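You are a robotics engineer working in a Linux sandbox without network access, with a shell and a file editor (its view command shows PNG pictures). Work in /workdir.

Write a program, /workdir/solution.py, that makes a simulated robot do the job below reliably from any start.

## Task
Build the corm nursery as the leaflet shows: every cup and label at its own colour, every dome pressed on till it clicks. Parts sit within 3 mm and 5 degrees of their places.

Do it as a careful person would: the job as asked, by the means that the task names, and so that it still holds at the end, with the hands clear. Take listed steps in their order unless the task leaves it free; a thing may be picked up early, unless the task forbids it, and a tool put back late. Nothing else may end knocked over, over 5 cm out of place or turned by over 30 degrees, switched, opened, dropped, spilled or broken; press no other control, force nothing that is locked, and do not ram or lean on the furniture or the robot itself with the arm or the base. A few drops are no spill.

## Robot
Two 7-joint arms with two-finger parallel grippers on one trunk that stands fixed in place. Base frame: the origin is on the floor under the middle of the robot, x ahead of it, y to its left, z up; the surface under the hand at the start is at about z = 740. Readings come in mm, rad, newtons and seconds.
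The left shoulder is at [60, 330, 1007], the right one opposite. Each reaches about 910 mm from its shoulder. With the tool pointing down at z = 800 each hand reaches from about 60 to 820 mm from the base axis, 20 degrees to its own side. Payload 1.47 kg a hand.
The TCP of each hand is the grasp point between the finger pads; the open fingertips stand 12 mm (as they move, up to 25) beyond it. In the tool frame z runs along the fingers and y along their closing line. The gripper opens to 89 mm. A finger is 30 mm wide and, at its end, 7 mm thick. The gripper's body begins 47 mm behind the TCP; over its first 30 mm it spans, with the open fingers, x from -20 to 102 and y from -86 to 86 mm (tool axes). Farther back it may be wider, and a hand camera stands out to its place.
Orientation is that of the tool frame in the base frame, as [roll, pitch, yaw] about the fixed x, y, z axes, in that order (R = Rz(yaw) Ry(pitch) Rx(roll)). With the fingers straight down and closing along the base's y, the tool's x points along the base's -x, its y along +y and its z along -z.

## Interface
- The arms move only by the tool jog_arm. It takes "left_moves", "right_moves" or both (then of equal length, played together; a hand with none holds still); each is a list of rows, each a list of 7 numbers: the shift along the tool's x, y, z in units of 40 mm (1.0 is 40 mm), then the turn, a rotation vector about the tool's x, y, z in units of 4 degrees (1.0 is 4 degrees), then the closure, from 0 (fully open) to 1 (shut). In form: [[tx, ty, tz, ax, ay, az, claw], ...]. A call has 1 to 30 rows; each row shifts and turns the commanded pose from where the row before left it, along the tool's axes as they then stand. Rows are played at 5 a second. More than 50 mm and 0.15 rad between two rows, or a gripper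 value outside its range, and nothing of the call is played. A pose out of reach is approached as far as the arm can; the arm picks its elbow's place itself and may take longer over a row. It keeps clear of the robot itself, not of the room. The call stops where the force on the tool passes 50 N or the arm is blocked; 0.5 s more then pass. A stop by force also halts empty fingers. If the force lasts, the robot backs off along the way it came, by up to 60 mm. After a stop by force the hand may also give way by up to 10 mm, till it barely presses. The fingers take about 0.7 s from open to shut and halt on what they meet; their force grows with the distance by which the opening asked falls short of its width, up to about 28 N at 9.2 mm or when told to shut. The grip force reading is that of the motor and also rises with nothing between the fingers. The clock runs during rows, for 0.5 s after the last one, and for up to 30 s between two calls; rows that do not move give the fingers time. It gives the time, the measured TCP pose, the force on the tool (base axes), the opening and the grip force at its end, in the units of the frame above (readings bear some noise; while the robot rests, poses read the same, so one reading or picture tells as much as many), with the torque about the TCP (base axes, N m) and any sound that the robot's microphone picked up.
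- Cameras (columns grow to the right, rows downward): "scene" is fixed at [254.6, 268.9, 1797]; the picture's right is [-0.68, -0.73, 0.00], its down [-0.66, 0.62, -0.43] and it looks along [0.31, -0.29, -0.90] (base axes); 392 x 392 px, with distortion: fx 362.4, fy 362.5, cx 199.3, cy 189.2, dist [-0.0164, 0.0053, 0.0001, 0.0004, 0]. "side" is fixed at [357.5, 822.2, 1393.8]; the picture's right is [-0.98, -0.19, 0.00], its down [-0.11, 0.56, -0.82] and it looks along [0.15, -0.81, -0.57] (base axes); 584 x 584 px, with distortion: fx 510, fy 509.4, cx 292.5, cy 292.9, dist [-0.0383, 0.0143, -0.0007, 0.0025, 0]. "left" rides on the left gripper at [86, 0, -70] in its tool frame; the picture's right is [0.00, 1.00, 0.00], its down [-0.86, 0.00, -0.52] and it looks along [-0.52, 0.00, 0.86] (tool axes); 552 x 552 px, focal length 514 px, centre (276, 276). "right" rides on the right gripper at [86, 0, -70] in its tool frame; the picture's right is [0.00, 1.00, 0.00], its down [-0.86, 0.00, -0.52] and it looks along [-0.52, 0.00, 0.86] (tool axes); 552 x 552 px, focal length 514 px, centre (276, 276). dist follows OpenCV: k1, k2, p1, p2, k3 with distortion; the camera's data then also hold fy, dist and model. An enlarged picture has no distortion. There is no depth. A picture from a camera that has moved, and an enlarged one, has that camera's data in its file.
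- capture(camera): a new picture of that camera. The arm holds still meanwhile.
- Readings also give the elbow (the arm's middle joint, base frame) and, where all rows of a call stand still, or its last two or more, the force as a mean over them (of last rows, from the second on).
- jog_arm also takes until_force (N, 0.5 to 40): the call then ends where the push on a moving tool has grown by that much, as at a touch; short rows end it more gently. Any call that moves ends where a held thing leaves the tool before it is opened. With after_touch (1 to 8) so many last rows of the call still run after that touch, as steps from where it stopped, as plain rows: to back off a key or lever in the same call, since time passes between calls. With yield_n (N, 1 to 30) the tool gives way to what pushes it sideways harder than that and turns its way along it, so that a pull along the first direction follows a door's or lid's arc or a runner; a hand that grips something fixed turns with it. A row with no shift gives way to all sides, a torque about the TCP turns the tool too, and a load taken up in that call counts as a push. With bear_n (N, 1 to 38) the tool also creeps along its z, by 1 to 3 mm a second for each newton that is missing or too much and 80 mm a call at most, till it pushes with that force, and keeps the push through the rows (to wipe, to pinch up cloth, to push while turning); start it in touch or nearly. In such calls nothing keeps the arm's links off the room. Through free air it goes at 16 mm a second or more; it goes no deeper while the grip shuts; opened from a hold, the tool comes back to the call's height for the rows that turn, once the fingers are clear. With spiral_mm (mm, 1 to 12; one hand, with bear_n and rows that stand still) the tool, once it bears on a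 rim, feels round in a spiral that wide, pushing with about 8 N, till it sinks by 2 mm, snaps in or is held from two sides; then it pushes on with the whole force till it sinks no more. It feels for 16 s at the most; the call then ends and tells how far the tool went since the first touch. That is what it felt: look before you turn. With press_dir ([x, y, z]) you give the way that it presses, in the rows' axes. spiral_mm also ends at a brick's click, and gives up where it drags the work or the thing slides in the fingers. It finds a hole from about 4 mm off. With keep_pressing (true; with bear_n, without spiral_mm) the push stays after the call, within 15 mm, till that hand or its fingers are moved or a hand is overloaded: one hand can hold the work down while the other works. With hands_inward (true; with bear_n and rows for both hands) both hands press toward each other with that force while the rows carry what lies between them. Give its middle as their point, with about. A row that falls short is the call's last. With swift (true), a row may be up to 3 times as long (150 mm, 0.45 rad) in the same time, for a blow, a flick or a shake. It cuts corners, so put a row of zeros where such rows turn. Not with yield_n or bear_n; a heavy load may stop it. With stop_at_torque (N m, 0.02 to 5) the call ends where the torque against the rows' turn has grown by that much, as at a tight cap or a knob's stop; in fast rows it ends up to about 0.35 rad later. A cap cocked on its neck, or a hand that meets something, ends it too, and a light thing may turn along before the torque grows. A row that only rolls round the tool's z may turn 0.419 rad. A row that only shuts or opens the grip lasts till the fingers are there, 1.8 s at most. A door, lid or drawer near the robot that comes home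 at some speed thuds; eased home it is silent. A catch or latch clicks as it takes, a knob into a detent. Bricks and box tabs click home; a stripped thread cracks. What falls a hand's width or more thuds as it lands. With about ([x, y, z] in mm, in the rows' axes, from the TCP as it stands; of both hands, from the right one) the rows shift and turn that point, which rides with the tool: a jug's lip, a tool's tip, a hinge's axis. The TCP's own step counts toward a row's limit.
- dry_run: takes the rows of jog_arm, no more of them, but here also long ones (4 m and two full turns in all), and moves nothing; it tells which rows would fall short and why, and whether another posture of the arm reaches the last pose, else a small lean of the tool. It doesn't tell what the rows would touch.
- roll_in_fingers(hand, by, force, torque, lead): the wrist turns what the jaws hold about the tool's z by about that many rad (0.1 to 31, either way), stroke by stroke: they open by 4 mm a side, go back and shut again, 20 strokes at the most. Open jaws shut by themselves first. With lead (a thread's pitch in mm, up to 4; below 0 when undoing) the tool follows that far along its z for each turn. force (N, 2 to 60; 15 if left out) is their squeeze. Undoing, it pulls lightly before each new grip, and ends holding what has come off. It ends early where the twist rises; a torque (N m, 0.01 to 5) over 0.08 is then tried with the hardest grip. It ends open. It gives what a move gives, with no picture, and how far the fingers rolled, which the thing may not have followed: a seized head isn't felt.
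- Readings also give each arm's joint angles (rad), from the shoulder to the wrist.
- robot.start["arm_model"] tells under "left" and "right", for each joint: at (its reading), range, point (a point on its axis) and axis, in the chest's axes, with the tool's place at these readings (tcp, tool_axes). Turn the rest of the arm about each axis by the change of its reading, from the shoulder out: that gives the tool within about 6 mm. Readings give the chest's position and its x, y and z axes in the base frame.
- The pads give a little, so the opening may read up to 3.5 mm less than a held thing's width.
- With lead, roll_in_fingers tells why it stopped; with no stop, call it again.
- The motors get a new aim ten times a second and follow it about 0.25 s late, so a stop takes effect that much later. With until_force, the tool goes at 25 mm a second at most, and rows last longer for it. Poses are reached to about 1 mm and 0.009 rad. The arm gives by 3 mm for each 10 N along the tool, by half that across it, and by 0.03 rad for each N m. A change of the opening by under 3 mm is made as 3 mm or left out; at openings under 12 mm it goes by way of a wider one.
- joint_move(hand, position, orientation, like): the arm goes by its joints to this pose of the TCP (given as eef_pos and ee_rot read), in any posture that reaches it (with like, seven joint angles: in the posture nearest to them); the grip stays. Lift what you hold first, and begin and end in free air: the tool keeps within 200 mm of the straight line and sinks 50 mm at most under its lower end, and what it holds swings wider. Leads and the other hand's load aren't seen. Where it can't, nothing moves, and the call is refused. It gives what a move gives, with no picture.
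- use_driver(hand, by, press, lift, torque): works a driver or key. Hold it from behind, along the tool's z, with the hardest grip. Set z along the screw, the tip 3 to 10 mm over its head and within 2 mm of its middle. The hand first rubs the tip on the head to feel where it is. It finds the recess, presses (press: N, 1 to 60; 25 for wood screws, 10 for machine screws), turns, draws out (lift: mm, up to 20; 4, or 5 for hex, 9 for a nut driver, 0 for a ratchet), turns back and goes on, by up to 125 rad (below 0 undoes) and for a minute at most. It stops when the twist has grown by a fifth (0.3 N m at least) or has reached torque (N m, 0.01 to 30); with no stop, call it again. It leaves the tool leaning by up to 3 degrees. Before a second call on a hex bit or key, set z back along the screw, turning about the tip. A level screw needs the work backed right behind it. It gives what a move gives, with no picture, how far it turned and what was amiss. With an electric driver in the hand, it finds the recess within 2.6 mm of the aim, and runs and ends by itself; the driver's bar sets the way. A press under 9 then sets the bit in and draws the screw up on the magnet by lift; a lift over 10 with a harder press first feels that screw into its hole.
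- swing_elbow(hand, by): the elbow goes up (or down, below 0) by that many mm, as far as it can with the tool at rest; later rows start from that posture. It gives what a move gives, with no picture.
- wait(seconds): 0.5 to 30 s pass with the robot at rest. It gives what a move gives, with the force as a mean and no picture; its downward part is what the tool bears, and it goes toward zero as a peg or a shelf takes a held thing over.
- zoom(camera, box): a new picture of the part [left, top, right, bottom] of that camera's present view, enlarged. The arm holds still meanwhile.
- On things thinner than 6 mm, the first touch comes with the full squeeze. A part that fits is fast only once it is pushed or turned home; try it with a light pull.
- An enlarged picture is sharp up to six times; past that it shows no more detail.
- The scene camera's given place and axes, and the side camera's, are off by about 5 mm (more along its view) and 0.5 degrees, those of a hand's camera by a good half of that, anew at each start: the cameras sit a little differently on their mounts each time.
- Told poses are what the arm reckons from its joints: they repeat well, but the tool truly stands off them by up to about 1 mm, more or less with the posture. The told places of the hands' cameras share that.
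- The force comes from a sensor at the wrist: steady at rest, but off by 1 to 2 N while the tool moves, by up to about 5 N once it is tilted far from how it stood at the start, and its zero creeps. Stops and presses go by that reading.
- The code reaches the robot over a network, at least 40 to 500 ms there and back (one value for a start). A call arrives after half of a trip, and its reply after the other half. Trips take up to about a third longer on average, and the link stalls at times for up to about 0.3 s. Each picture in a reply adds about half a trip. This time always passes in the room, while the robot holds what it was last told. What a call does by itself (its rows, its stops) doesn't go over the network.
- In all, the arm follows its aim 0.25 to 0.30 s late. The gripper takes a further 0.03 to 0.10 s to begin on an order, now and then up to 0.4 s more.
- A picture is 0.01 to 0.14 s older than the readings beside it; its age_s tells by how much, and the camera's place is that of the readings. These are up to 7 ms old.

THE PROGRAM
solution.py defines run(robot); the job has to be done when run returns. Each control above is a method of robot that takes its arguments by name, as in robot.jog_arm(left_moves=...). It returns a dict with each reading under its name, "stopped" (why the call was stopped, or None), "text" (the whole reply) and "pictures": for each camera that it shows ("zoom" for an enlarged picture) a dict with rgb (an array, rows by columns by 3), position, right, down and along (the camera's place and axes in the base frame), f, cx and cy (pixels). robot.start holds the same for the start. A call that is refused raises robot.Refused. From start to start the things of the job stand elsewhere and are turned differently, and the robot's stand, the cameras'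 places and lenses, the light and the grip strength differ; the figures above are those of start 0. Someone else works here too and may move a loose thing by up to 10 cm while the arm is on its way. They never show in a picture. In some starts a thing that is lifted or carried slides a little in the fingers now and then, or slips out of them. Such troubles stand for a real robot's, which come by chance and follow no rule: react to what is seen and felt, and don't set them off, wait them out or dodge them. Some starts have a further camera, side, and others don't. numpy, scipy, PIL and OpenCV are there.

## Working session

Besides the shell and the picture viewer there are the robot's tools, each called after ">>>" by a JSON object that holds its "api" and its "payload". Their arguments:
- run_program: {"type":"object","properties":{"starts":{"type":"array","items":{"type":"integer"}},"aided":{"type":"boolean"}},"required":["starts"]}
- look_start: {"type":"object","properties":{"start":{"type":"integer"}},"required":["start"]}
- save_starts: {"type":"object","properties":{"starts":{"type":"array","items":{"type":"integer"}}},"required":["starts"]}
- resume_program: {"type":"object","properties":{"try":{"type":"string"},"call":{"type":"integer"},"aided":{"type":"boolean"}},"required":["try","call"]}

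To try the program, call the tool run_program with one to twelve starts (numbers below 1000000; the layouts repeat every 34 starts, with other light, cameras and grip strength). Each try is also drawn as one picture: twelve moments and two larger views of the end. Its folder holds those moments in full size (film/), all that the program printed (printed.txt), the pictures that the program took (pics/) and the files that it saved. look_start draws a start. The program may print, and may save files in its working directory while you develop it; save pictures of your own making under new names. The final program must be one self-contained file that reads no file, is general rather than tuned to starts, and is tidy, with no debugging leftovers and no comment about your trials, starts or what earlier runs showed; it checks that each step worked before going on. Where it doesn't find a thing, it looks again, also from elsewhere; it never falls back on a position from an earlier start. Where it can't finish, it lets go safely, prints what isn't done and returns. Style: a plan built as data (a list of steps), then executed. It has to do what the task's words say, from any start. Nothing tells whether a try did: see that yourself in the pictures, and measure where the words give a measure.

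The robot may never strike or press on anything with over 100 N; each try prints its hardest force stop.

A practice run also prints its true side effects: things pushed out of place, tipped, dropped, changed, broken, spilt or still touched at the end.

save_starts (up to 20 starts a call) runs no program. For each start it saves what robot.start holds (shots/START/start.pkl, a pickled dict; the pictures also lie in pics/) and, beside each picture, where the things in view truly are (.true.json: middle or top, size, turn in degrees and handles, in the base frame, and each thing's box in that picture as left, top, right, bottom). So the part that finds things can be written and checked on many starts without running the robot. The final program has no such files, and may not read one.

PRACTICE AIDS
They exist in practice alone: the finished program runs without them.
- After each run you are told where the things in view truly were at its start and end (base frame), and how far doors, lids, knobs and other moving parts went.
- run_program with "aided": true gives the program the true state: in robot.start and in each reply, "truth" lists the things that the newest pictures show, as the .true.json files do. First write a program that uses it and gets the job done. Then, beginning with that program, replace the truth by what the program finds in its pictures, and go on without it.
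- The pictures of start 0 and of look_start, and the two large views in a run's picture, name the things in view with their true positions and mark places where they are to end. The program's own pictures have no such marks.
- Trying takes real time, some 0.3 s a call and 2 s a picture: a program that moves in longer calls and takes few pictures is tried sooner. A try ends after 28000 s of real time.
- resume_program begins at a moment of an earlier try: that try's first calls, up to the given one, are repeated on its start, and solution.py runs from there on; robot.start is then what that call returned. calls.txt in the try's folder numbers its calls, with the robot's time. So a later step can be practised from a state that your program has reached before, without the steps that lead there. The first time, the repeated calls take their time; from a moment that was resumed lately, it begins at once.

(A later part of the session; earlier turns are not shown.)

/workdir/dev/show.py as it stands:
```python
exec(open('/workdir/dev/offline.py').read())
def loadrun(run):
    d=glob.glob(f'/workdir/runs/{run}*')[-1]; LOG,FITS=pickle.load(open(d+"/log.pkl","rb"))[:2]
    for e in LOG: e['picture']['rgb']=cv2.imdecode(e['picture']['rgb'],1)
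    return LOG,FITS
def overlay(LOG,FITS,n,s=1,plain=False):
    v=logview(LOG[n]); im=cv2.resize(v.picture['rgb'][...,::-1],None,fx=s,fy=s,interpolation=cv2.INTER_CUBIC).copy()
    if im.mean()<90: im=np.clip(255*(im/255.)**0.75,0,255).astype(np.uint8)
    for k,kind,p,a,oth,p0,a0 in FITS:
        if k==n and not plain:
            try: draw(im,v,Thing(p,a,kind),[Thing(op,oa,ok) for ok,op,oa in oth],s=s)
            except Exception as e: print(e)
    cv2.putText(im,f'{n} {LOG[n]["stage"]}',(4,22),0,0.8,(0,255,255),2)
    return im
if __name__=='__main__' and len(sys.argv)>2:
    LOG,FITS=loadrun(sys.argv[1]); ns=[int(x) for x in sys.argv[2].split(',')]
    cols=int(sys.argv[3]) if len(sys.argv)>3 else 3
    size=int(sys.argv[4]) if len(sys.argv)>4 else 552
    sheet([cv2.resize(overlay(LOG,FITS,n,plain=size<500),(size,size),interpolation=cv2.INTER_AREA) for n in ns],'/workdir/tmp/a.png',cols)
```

```bash
cd /workdir; n=$(grep -n "^press_home" runs/043_start93/dbg.txt | tail -1 | cut -d: -f1); tail -n +$n runs/043_start93/dbg.txt | sed 's/ off \[[^]]*\]//; s/ q\[.*//' | cut -c1-160 | head -110
```

```text
press_home ['dome on purple cup 3 pressed till it clicks']
  look 76 left (586.5 -92.8 917.6 yaw -11.6 lean 0.2)
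    fit v76 deck (551.8 -2.3 777.0 yaw -91.5 lean 0.0) d [ 0.6 -0.4  0. ] r [ 0.   0.  -0.2] m 0.62
    fit v76 dome (583.9 -93.0 794.3 yaw -91.5 lean 0.9) d [ 0.6 -0.2  0.3] r [-0.1 -0.9 -0. ] m 0.76
    t1156 16r unti3.0 (585.9 -92.9 874.4 yaw -11.6 lean 0.2) F [-0.2, -0.4, 0.7] op 0.0 ['touch']
    t1158 7r  (585.4 -92.4 874.3 yaw -11.6 lean 0.4) F [0.0, -0.8, 4.9] op 0.0 
    t1158 lean 8 (585.4 -92.4 874.3 yaw -11.6 lean 0.4) push [ 0.1 -0.3  4.7]
    t1162 9r  (584.8 -92.3 874.3 yaw -11.5 lean 0.8) F [1.1, -1.0, 10.6] op 0.0 
    t1162 lean 14 (584.8 -92.3 874.3 yaw -11.5 lean 0.8) push [ 1.2 -0.5 10.4]
    t1164 7r  (584.3 -92.2 874.0 yaw -11.5 lean 1.0) F [0.6, -0.9, 15.1] op 0.0 
    t1164 lean 18 (584.3 -92.2 874.0 yaw -11.5 lean 1.0) push [ 0.7 -0.4 14.9]
    t1167 7r  (584.8 -92.6 873.3 yaw -11.5 lean 1.1) F [0.9, -1.1, 19.7] op 0.0 ['heard: snap'][0.6 0.8 0.1 1.2 -0.1 1.2 0.5]
    t1167 lean 22 (584.8 -92.6 873.3 yaw -11.5 lean 1.1) push [ 1.  -0.6 19.5]
    t1170 11r  (585.0 -92.8 873.3 yaw -11.5 lean 0.8) F [1.4, -1.1, 10.6] op 0.0 
    t1170 lean 7.0 (585.0 -92.8 873.3 yaw -11.5 lean 0.8) push [ 1.5 -0.6 10.4]
    t1173 8r  (585.5 -93.1 873.4 yaw -11.5 lean 0.1) F [-1.6, 0.8, 6.5] op 0.0 
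    t1173 lean 3.0 (585.5 -93.1 873.4 yaw -11.5 lean 0.1) push [-1.5  1.3  6.3]
    t1176 lean 1.0 (585.6 -93.3 873.4 yaw -11.5 lean 0.1) push [-0.7  0.4  2.7]
choose_way ['white label in its socket']
  left cost 1.2 (433.5 382.5 748.0 yaw 117.9 lean 0.0) pick (433.5 382.5 830.5 yaw -62.1 lean 0.0) direct
pick 
  look 77 left (433.1 382.5 875.9 yaw -62.2 lean 0.2)
    fit v77 label (433.6 382.6 748.0 yaw 117.8 lean 0.0) d [0.1 0.2 0. ] r [-0.   0.  -0.1] m 0.97
    t1190 3r  (432.9 382.5 876.1 yaw -62.2 lean 0.2) F [0.2, -0.7, 0.0] op 20.9 
    t1193 10r unti5.0 (433.2 382.8 830.4 yaw -62.2 lean 0.1) F [0.2, -0.3, 0.0] op 20.9 
    t1195 3r  (433.1 382.8 830.8 yaw -62.2 lean 0.2) F [0.3, -0.5, 0.1] op 2.9 
put 
  look 78 left (527.8 123.2 897.7 yaw -91.5 lean 0.1)
    fit v78 label (527.8 122.9 815.6 yaw 88.5 lean 0.3) d [ 0.1 -0.3 -0.3] r [ 0.3 -0.1  0. ] m 0.97
    fit v78 label (527.8 122.9 815.6 yaw 88.5 lean 0.3) d [ 0.1 -0.3 -0.3] r [ 0.3 -0.1  0. ] m 0.97
    fit v78 deck (550.9 -2.1 777.0 yaw -91.5 lean 0.0) d [-0.4  0.2 -0. ] r [-0.   0.  -0.2] m 0.91
    t1204 3r  (525.7 101.9 897.6 yaw -91.5 lean 0.1) F [0.1, -0.6, 0.1] op 2.9 
    t1206 2r unti5.0 (525.9 101.8 891.4 yaw -91.5 lean 0.1) F [0.1, -0.3, 0.1] op 2.9 
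    t1208 3r  (526.7 102.5 891.5 yaw -91.5 lean 0.1) F [0.0, -0.6, 0.0] op 2.9 
    t1212 18r unti4.0 (525.9 102.3 864.0 yaw -91.6 lean 0.0) F [0.3, -0.9, 0.7] op 2.9 ['touch']
    t1216 10r bear6 (526.4 102.2 864.0 yaw -91.6 lean 0.1) F [-0.9, -0.8, 5.0] op 2.9 
    t1218 lean 1.5 (526.4 102.2 864.0 yaw -91.5 lean 0.1) push [-0.6  0.4  2.9]
    t1220 3r  (526.4 102.2 862.9 yaw -91.5 lean 0.1) F [0.1, -0.4, 0.4] op 16.9 
  look 79 left (526.1 102.5 908.4 yaw -91.5 lean 0.0)
    fit v79 label (523.5 101.6 781.4 yaw -91.5 lean 0.2) d [-0.7 -0.   0.4] r [0.2 0.1 0. ] m 0.83
choose_way ['purple label in its socket']
  left cost 1.0 (486.5 411.0 748.0 yaw 119.0 lean 0.0) pick (486.5 411.0 830.5 yaw -61.0 lean 0.0) direct
pick 
    t1233 3r  (486.6 411.4 875.6 yaw -61.0 lean 0.4) F [0.1, -0.6, 0.1] op 88.9 
  look 80 left (486.6 411.4 875.6 yaw -61.0 lean 0.4)
    fit v80 label (486.7 410.9 748.0 yaw 118.2 lean 0.0) d [ 0.2 -0.1  0. ] r [-0.   0.  -0.1] m 0.97
    t1236 3r  (486.8 410.6 875.8 yaw -61.8 lean 0.1) F [0.1, -0.5, -0.1] op 20.9 
    t1239 10r unti5.0 (486.9 410.4 830.5 yaw -61.8 lean 0.1) F [0.1, -0.5, -0.2] op 20.9 
    t1242 3r  (486.9 410.4 830.7 yaw -61.8 lean 0.1) F [0.3, -0.7, 0.1] op 2.9 
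put 
  look 81 left (581.5 122.2 898.5 yaw -91.6 lean 0.5)
    fit v81 label (581.7 122.2 816.2 yaw 88.4 lean 0.3) d [ 0.1 -0.  -0.3] r [ 0. -0. -0.] m 0.97
    fit v81 label (581.7 122.2 816.2 yaw 88.4 lean 0.3) d [ 0.1 -0.  -0.3] r [ 0. -0. -0.] m 0.97
    fit v81 deck (551.1 -2.0 777.0 yaw -91.6 lean 0.0) d [0.2 0.  0. ] r [0.  0.  0.2] m 0.91
    t1250 3r  (581.1 99.5 898.6 yaw -91.6 lean 0.2) F [0.1, -0.4, 0.0] op 2.9 
    t1252 2r unti5.0 (581.7 99.1 891.7 yaw -91.6 lean 0.2) F [0.1, -0.6, 0.1] op 2.9 
    t1254 3r  (582.2 99.8 891.4 yaw -91.6 lean 0.2) F [-0.1, -0.4, 0.2] op 2.9 
    t1258 18r unti4.0 (581.7 99.8 863.4 yaw -91.6 lean 0.2) F [0.2, -0.6, 0.4] op 2.9 ['touch']
    t1262 10r bear6 (582.6 99.7 863.7 yaw -91.6 lean 0.1) F [-1.3, 0.0, 6.0] op 2.9 
    t1264 lean 1.5 (582.6 99.6 863.7 yaw -91.6 lean 0.2) push [-0.1  0.   2.3]
    t1266 3r  (582.4 99.7 862.5 yaw -91.6 lean 0.2) F [-0.1, -0.6, 0.1] op 16.9 
  look 82 left (581.8 99.8 907.9 yaw -91.6 lean 0.4)
    fit v82 label (582.8 99.6 781.2 yaw -91.6 lean 2.2) d [ 2.8 -0.   0.2] r [-0.1 -2.2 -0. ] m 0.86
sign_off ['look over the finished nursery']
inspect 
    t1283 3r  (520.2 619.4 1110.5 yaw 20.1 lean 0.3) F [0.0, -0.7, -0.2] op 88.9 
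    t1285 lean 3.0 (548.0 -144.0 797.4 yaw -1.4 lean 59.9) push [0.3 1.  1.2]
  look 83 right (580.3 -27.4 1002.9 yaw -41.3 lean 12.1)
  look 84 right (504.0 -33.8 998.7 yaw 33.5 lean 35.9)
  look 85 right (538.6 34.1 1002.1 yaw 108.5 lean 12.1)
  look 86 right (612.6 38.9 993.3 yaw 33.8 lean 3.0)
    fit v83+ deck (550.8 -1.9 777.0 yaw -91.8 lean 0.0) d [-0.3  0.1  0. ] r [ 0.   0.  -0.1] m 0.88
    fit v83+ label (582.4 100.1 780.7 yaw -91.8 lean 0.3) d [ 0.2 -0.1 -0.3] r [-0.3 -0.2  0. ] m 0.75
    fit v83+ label (526.4 102.1 780.7 yaw -91.8 lean 0.1) d [-0.2 -0.7 -0.3] r [-0.1 -0.1  0. ] m 0.78
    fit v83+ dome (583.6 -93.0 794.4 yaw -91.8 lean 0.1) d [0.2 0.  0.4] r [ 0.  0. -0.] m 0.71
    fit v83+ dome (585.5 -23.0 794.3 yaw -91.8 lean 0.1) d [-0.1  0.1  0.3] r [-0.1  0.  -0. ] m 0.71
    fit v83+ dome (590.0 47.2 794.3 yaw -91.8 lean 0.8) d [0.3 0.3 0.3] r [ 0.2  0.7 -0. ] m 0.17
    DOES NOT HOLD
    t1318 3r  (612.3 38.4 1020.0 yaw 33.8 lean 3.0) F [0.3, -0.8, -0.8] op 88.9 
    t1325 3r  (520.4 619.7 1110.2 yaw 20.1 lean 0.3) F [0.1, -0.7, -0.2] op 88.9 
  look 87 left (587.6 45.2 945.3 yaw -103.2 lean 11.9)
  look 88 left (553.2 66.7 938.7 yaw -28.0 lean 32.9)
  look 89 left (590.5 49.3 945.2 yaw 46.9 lean 11.9)
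  look 90 left (612.6 33.1 942.6 yaw -28.1 lean 0.0)
    fit v87+ dome (590.9 45.7 794.5 yaw -91.8 lean 0.7) d [0.5 0.2 0.5] r [ 0.6 -0.4 -0. ] m 0.13
    DOES NOT HOLD
    fit v83+ dome (511.4 -90.5 794.2 yaw -91.8 lean 0.0) d [-0.   0.3  0.2] r [-0. -0.  0.] m 0.65
    fit v83+ dome (516.5 -19.6 793.6 yaw -91.8 lean 2.2) d [ 0.3 -0.1 -0.4] r [ 1.9 -1.1  0. ] m 0.27
    DOES NOT HOLD
    t1361 3r  (521.2 -619.2 1109.8 yaw -19.9 lean 0.3) F [0.6, -0.3, -0.9] op 88.9 
  look 91 right (516.1 -23.4 945.3 yaw -40.6 lean 12.0)
  look 92 right (485.5 -40.7 939.8 yaw 34.3 lean 30.0)
  look 93 right (513.7 -18.1 945.8 yaw 109.0 lean 12.1)
  look 94 right (536.8 -5.2 941.8 yaw 34.2 lean 0.1)
    fit v91+ dome (515.1 -18.6 793.1 yaw -91.8 lean 2.1) d [ 0.2  0.8 -0.9] r [ 2.1 -0.6 -0. ] m 0.21
    DOES NOT HOLD
    fit v83+ dome (516.1 49.9 794.6 yaw -91.8 lean 0.5) d [-0.3  0.1  0.6] r [-0.1  0.5  0. ] m 0.66
    fit v83+ cup (590.3 47.0 752.5 yaw -91.8 lean 0.3) d [-0.   0.1 -0.5] r [-0.3  0.1 -0. ] m 0.27
    DOES NOT HOLD
    t1398 3r  (519.2 620.6 1111.2 yaw 20.3 lean 0.5) F [0.1, -0.5, -0.1] op 88.9 
  look 95 left (587.4 45.0 904.7 yaw -102.8 lean 12.0)
  look 96 left (562.9 60.1 901.4 yaw -27.8 lean 27.0)
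  look 97 left (590.6 49.4 904.2 yaw 46.8 lean 12.0)
  look 98 left (613.0 34.1 900.9 yaw -28.0 lean 0.1)
    fit v95+ cup (591.3 44.7 753.1 yaw -91.8 lean 1.5) d [ 0.9 -0.2  0.1] r [-0.4 -1.4  0. ] m 0.19
    DOES NOT HOLD
    fit v83+ cup (516.2 -18.1 751.8 yaw -91.8 lean 0.6) d [-0.1  0.7 -1.2] r [0.5 0.4 0. ] m 0.33
    DOES NOT HOLD
    t1434 3r  (519.6 -620.2 1110.2 yaw -19.9 lean 0.1) F [0.5, -0.7, -0.5] op 88.9 
  look 99 right (516.8 -23.1 904.6 yaw -40.6 lean 12.0)
```

```bash
cd /workdir; python3 dev/show.py 043_start93 76,78,79,81,82,83 3 420; ls -la tmp/a.png
```

```text
-rw-r--r-- 1 agent agent 1503679 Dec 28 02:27 tmp/a.png
```

View /workdir/tmp/a.png

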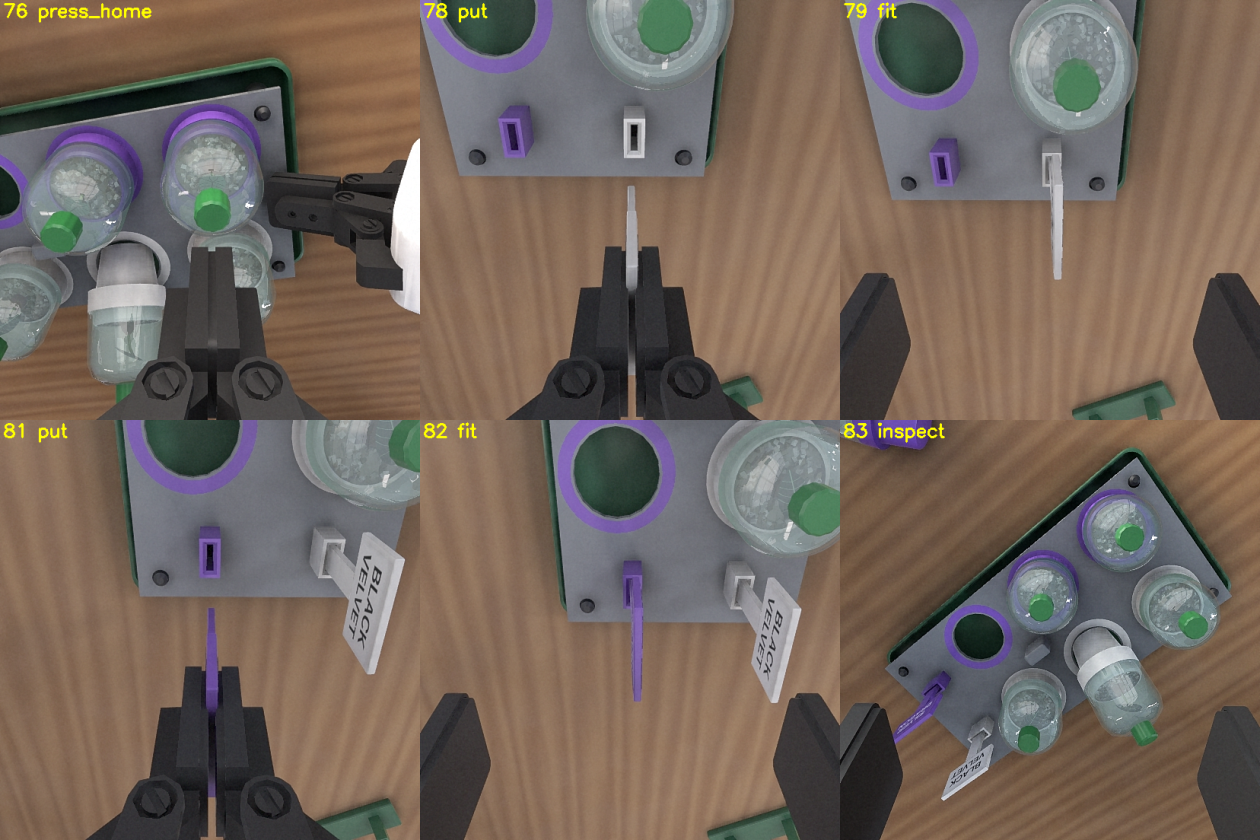

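```bash
cd /workdir && wc -l src/*.py && cat src/a_head.py src/b_arm.py
```

```text
   83 src/a_head.py
  231 src/b_arm.py
  195 src/c_shapes.py
  181 src/d_vision.py
  330 src/e_find.py
  157 src/f_room.py
  741 src/g_job.py
 1918 total
"""Builds the corm nursery: legs, deck, white cups, purple cups, domes, labels.

Lengths are in mm and angles in degrees. Places are in the robot's base frame.
"""
from collections import Counter
from dataclasses import dataclass, field, replace
from itertools import islice, product

import cv2
import numpy as np
from scipy.optimize import least_squares
from scipy.spatial.transform import Rotation

TABLE = 740.0
UP = np.array([0.0, 0.0, 1.0])


class Trouble(Exception):
    """A step didn't work; the text tells why."""


def vec(*values):
    return np.array(values, float)


def unit(v):
    return v / np.linalg.norm(v, axis=-1, keepdims=True)


def cross(a, b):
    return vec(a[1] * b[2] - a[2] * b[1], a[2] * b[0] - a[0] * b[2], a[0] * b[1] - a[1] * b[0])


def turn(axis, degrees):
    return Rotation.from_rotvec(np.radians(degrees) * np.asarray(axis, float)).as_matrix()


def heading(v):
    return np.degrees(np.arctan2(v[1], v[0]))


def wrap(degrees, period=360.0):
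    return (degrees + period / 2) % period - period / 2


def tool_axes(yaw, tilt):
    """Fingers down, the camera toward yaw, the tips swung toward the camera's side by tilt."""
    return turn(UP, yaw) @ turn((0, 1, 0), -tilt) @ np.diag([1.0, -1.0, -1.0])



@dataclass(eq=False)
class Pose:
    place: np.ndarray
    axes: np.ndarray = field(default_factory=lambda: np.eye(3))

    @property
    def yaw(self):
        return heading(self.axes[:, 0])

    @property
    def lean(self):
        return np.degrees(np.arccos(np.clip(self.axes[2, 2], -1, 1)))

    def point(self, local):
        return self.place + np.asarray(local, float) @ self.axes.T

    def local(self, points):
        return (points - self.place) @ self.axes

    def moved(self, shift):
        return replace(self, place=self.place + shift)

    def carry(self, other):
        """Other, given in this pose's frame, in the outer frame."""
        return replace(other, place=self.point(other.place), axes=self.axes @ other.axes)

    def relate(self, other):
        """Other, given in the outer frame, in this pose's frame."""
        return replace(other, place=self.local(other.place), axes=self.axes.T @ other.axes)

    def inverse(self):
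        return Pose(-self.place @ self.axes, self.axes.T)


# ---------------------------------------------------------------- the arms

FULL_OPENING = 89.0
CAMERA = Pose(vec(86, 0, -70), unit(np.array([[0, 1, 0], [-0.86, 0, -0.52], [-0.52, 0, 0.86]])).T)
ROW_SHIFT, ROW_TURN, MAX_ROWS, REST_ROWS = 32.0, 7.5, 28, 2
GIVE, SIDE_GIVE = 0.62, 0.5  # mm that the aim runs ahead of the tool for each newton of push, down and sideways
SPRAWL = 0.23  # mm that the tool creeps away from the shoulder for each newton of downward push


def tip_depth(opening):
    """How far the fingertips stand beyond the TCP."""
    swing = 35.5 - (FULL_OPENING - opening) / 2
    return np.sqrt(55.0 ** 2 - swing ** 2) - 30.0


def aimed_at(point, distance, yaw, tilt):
    """The tool's pose from which its camera has the point in the middle of the picture."""
    axes = tool_axes(yaw, tilt)
    return Pose(point - axes @ CAMERA.point((0, 0, distance)), axes)


class Arm:
    """One arm.

    aim is its commanded pose, tool the measured one and held its load in the tool's frame.
    mate is the other arm; post is the room that the hand takes while it steadies the deck.
    heard counts the sounds that the robot has picked up.
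    """

    def __init__(self, robot, side, heard):
        self.robot, self.side, self.sign, self.heard = robot, side, 1 if side == "left" else -1, heard
        model = robot.start["arm_model"][side]
        joints = np.array(model["point"], float)
        hand = np.array(model["tcp"], float) - joints[5]
        along = np.array(model["tool_axes"][2], float)
        self.shoulder = joints[0] + np.array(robot.start["chest position"], float)
        self.upper, self.fore = np.linalg.norm(joints[3] - joints[1]), np.linalg.norm(joints[5] - joints[3])
        self.crook = np.arccos(abs(unit(joints[5] - joints[3]) @ unit(vec(*model["axis"][4]))))
        self.wrist_back = abs(hand @ along)
        self.wrist_aside = np.linalg.norm(hand - (hand @ along) * along)
        self.rest = Pose(vec(520, self.sign * 620, 1110), tool_axes(self.sign * 20, 0))
        self.read(robot.start)
        self.aim, self.claw, self.mount_error, self.idle_force = self.tool, 0.0, np.zeros(6), self.force
        self.stuck, self.shortfalls, self.snags = False, 0, []
        self.held, self.hold, self.origin = None, None, None
        self.mate, self.post = None, None

    def read(self, reply):
        self.reply = reply
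        self.tool = Pose(np.array(reply[self.side + "_eef_pos"], float),
                         Rotation.from_euler("xyz", reply[self.side + "_ee_rot"]).as_matrix())
        self.opening, self.force = reply[self.side + "_opening"], vec(*reply[self.side + "_force"])
        self.listen(reply)

    def listen(self, reply):
        for row in reply.get("text", "").splitlines():
            if row.startswith("heard"):
                self.heard.update(row.replace(",", " ").split()[1:])

    @property
    def load(self):
        """The held thing, where it is now."""
        return self.tool.carry(self.held)

    @property
    def held_tilt(self):
        """The tool's tilt at which its load is upright."""
        along = self.held.axes[:, 2]
        return wrap(np.degrees(np.arctan2(along[0], -along[2])) - 45) + 45

    @property
    def push(self):
        """The force on the tool, beyond what it read in free air."""
        return self.force - self.idle_force

    @property
    def wound_up(self):
        """Whether the shoulder's or the wrist's joints have turned against each other, or the wrist may flip."""
        joints = self.reply[self.side + "_joint angles"]
        turned = max(abs(joints[n]) for n in (0, 2, 4))
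        return self.stuck or (turned > 2.6 if self.held else turned > 2.1 or joints[5] < 0.1)

    def grips(self, width):
        return abs(self.opening - width) < min(3.5, width / 2)

    def bearing(self, place):
        return heading(place - self.shoulder)

    def twist(self, pose):
        """The camera's side, counted from the way the arm points; the wrist can't pass 180."""
        return wrap(pose.yaw - self.bearing(pose.place))

    def posture(self, pose):
        """With the elbow up: the wrist's place from the shoulder, and its roll, bend and twist in rad."""
        along = pose.axes[:, 2]
        flange = pose.place - self.wrist_back * along - self.shoulder
        forearm = outward = unit(flange * (1, 1, 0))
        for _ in range(3):
            level = vec(-outward[1], outward[0], 0)
            hinge = unit(cross(forearm, along) + 1e-6 * level)
            hinge *= np.sign(hinge @ level)
            aside = cross(along, hinge)
            wrist = flange - self.wrist_aside * aside
            span, outward = np.linalg.norm(wrist), unit(wrist * (1, 1, 0))
            corner = np.arccos(np.clip((span ** 2 + self.fore ** 2 - self.upper ** 2) / (2 * span * self.fore), -1, 1))
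            slope = np.arcsin(wrist[2] / span) - corner - self.crook
            forearm = np.cos(slope) * outward + np.sin(slope) * UP
        roll, twist = np.arccos(np.clip([hinge @ level, aside @ pose.axes[:, 0]], -1, 1))
        return wrist, roll, np.arctan2(forearm @ aside, forearm @ along), twist

    def strain(self, pose, spare=12.0):
        """How awkward the pose is for the arm; infinite where it is out of reach or the wrist may flip."""
        wrist, roll, bend, twist = self.posture(pose)
        span = np.linalg.norm(wrist)
        if not (215 if bend > 0.2 else 290) < span < self.upper + self.fore - spare or np.hypot(*wrist[:2]) < 120:
            return np.inf
        if roll > (1.4 if bend > 0.2 else 0.4) or twist > 2.7 or abs(self.twist(pose)) > 155:
            return np.inf
        return (twist / 2.0) ** 4 + (roll / 1.15) ** 4 + (0.3 / max(bend, 0.17)) ** 2 + (240 / span) ** 8

    def reaches(self, pose, spare=12.0):
        return self.strain(pose, spare) < np.inf

    def within_reach(self, pose):
        """The pose, drawn toward the shoulder as far as need be."""
        inward = unit((self.shoulder - pose.place) * (1, 1, 0))
        for _ in range(60):
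            if np.linalg.norm(self.posture(pose)[0]) <= self.upper + self.fore - 8.0:
                break
            pose = pose.moved(4.0 * inward)
        return pose

    def path(self, start, goal, step=ROW_SHIFT):
        """Poses a row apart up to goal; the wrist turns the way in which it is free."""
        spin = self.twist(goal) - self.twist(start) + wrap(self.bearing(goal.place) - self.bearing(start.place))
        swing = Rotation.from_matrix(start.axes.T @ turn(UP, -spin) @ goal.axes).as_rotvec()
        angle = abs(spin) + np.degrees(np.linalg.norm(swing))
        count = int(np.ceil(max(np.linalg.norm(goal.place - start.place) / step, angle / ROW_TURN, 1)))
        poses = [Pose(start.place + share * (goal.place - start.place),
                      turn(UP, share * spin) @ start.axes @ Rotation.from_rotvec(share * swing).as_matrix())
                 for share in np.arange(1, count + 1) / count]
        return [self.within_reach(pose) for pose in poses]

    def jog(self, poses, **options):
        """Plays the poses as rows of one call; tells whether the call was stopped."""
        rows = []
        for before, pose in zip([self.aim, *poses], poses):
            step = before.relate(pose)
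            swing = np.degrees(Rotation.from_matrix(step.axes).as_rotvec())
            rows.append([*(step.place / 40.0).tolist(), *(swing / 4.0).tolist(), self.claw])
        self.read(self.robot.jog_arm(**{self.side + "_moves": rows}, **options))
        stopped = bool(self.reply["stopped"])
        self.aim = replace(poses[-1], place=self.tool.place) if stopped else poses[-1]
        return stopped

    def play(self, poses):
        """Plays the poses, in as many calls as it takes, and comes to rest at the last."""
        poses = poses + poses[-1:] * REST_ROWS
        for part in np.array_split(np.arange(len(poses)), np.ceil(len(poses) / MAX_ROWS)):
            if self.jog([poses[i] for i in part]):
                self.aim = self.tool
                raise Trouble(f"the {self.side} arm was stopped: {self.reply['stopped']}")

    def move(self, *goals):
        """Goes through free air by way of the goals, with a halt at each so that no corner is cut."""
        poses = [self.aim]
        for goal in goals:
            if np.linalg.norm(goal.place - poses[-1].place) > 0.01 or goal is goals[-1]:
                poses += poses[-1:] * REST_ROWS * (len(poses) > 1) + self.path(poses[-1], goal)
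        self.play(poses[1:])
        if np.linalg.norm(self.tool.place - self.aim.place) > 2.0:
            self.aim = replace(self.aim, place=self.tool.place)
            self.play(self.path(self.aim, poses[-1]))
        shift = self.tool.place - self.aim.place
        swing = Rotation.from_matrix(self.aim.axes.T @ self.tool.axes).as_rotvec()
        if np.linalg.norm(shift) > 6.0 or np.degrees(np.linalg.norm(swing)) > 3.0:
            self.aim, self.stuck, self.shortfalls = self.tool, True, self.shortfalls + 1
            raise Trouble(f"the {self.side} arm fell short")
        self.aim = Pose(self.aim.place + 0.4 * shift, self.aim.axes @ Rotation.from_rotvec(0.4 * swing).as_matrix())
        self.idle_force = self.force

    def take_posture(self, pose):
        """Goes by the joints to a pose in free air, with the elbow up; tells whether the robot found a way."""
        bearing, twist = self.sign * np.radians([self.bearing(pose.place), self.twist(pose)])
        try:
            self.read(self.robot.joint_move(
                hand=self.side, position=pose.place.tolist(), like=[-float(bearing), 0.3, 0, 1.5, 0, 1.2, float(twist)],
                orientation=Rotation.from_matrix(pose.axes).as_euler("xyz").tolist()))
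        except self.robot.Refused:
            return False
        self.aim, self.stuck = self.tool, False
        if self.reply["stopped"]:
            raise Trouble(f"the {self.side} arm was stopped: {self.reply['stopped']}")
        return True

    def lower(self, distance, step, force):
        """Goes straight down, step by step; tells whether it met something on the way."""
        poses = self.path(self.aim, self.aim.moved(-UP * distance), step)
        return any(self.jog(poses[i:i + MAX_ROWS], until_force=force) for i in range(0, len(poses), MAX_ROWS))

    def press(self, force, rows, shift=np.zeros(3), **options):
        """Bears down with the force for so many rows, over which the hand goes sideways by the shift."""
        poses = [self.aim.moved(shift * (n + 1) / rows) for n in range(rows)]
        if not self.jog(poses, bear_n=force, press_dir=(-UP @ self.aim.axes).tolist(), **options):
            height = self.tool.place[2] - GIVE * max(self.force[2], 0)
            self.aim = replace(self.aim, place=vec(*self.aim.place[:2], height))

    def lean(self, push):
        """Slowly brings the downward push near this one, and lets no sideways push build up."""
        outward = unit((self.tool.place - self.shoulder) * (1, 1, 0))
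        shift = (self.push[2] - push) * (GIVE * UP + SPRAWL * outward) + SIDE_GIVE * self.push * (1, 1, 0)
        self.play(self.path(self.aim, self.aim.moved(shift), 1.0))

    def ease_off(self):
        """Takes the push off the fingertips and lifts them away, without a jolt."""
        for push in (7.0, 3.0, 1.0):
            if self.push[2] > push + 1.5:
                self.lean(push)
        self.play(self.path(self.aim, self.aim.moved(UP * (5 + GIVE * self.push[2])), 0.8))

    def set_opening(self, opening):
        self.claw = float(np.clip(1 - opening / FULL_OPENING, 0, 1))
        self.jog([self.aim] * 3)

    def look(self):
        reply = self.robot.capture(camera=self.side)
        self.listen(reply)
        hand = Fingers(self.tool.place, self.tool.axes, opening=self.opening)
        return View(reply["pictures"][self.side], hand, self.mount_error)
```

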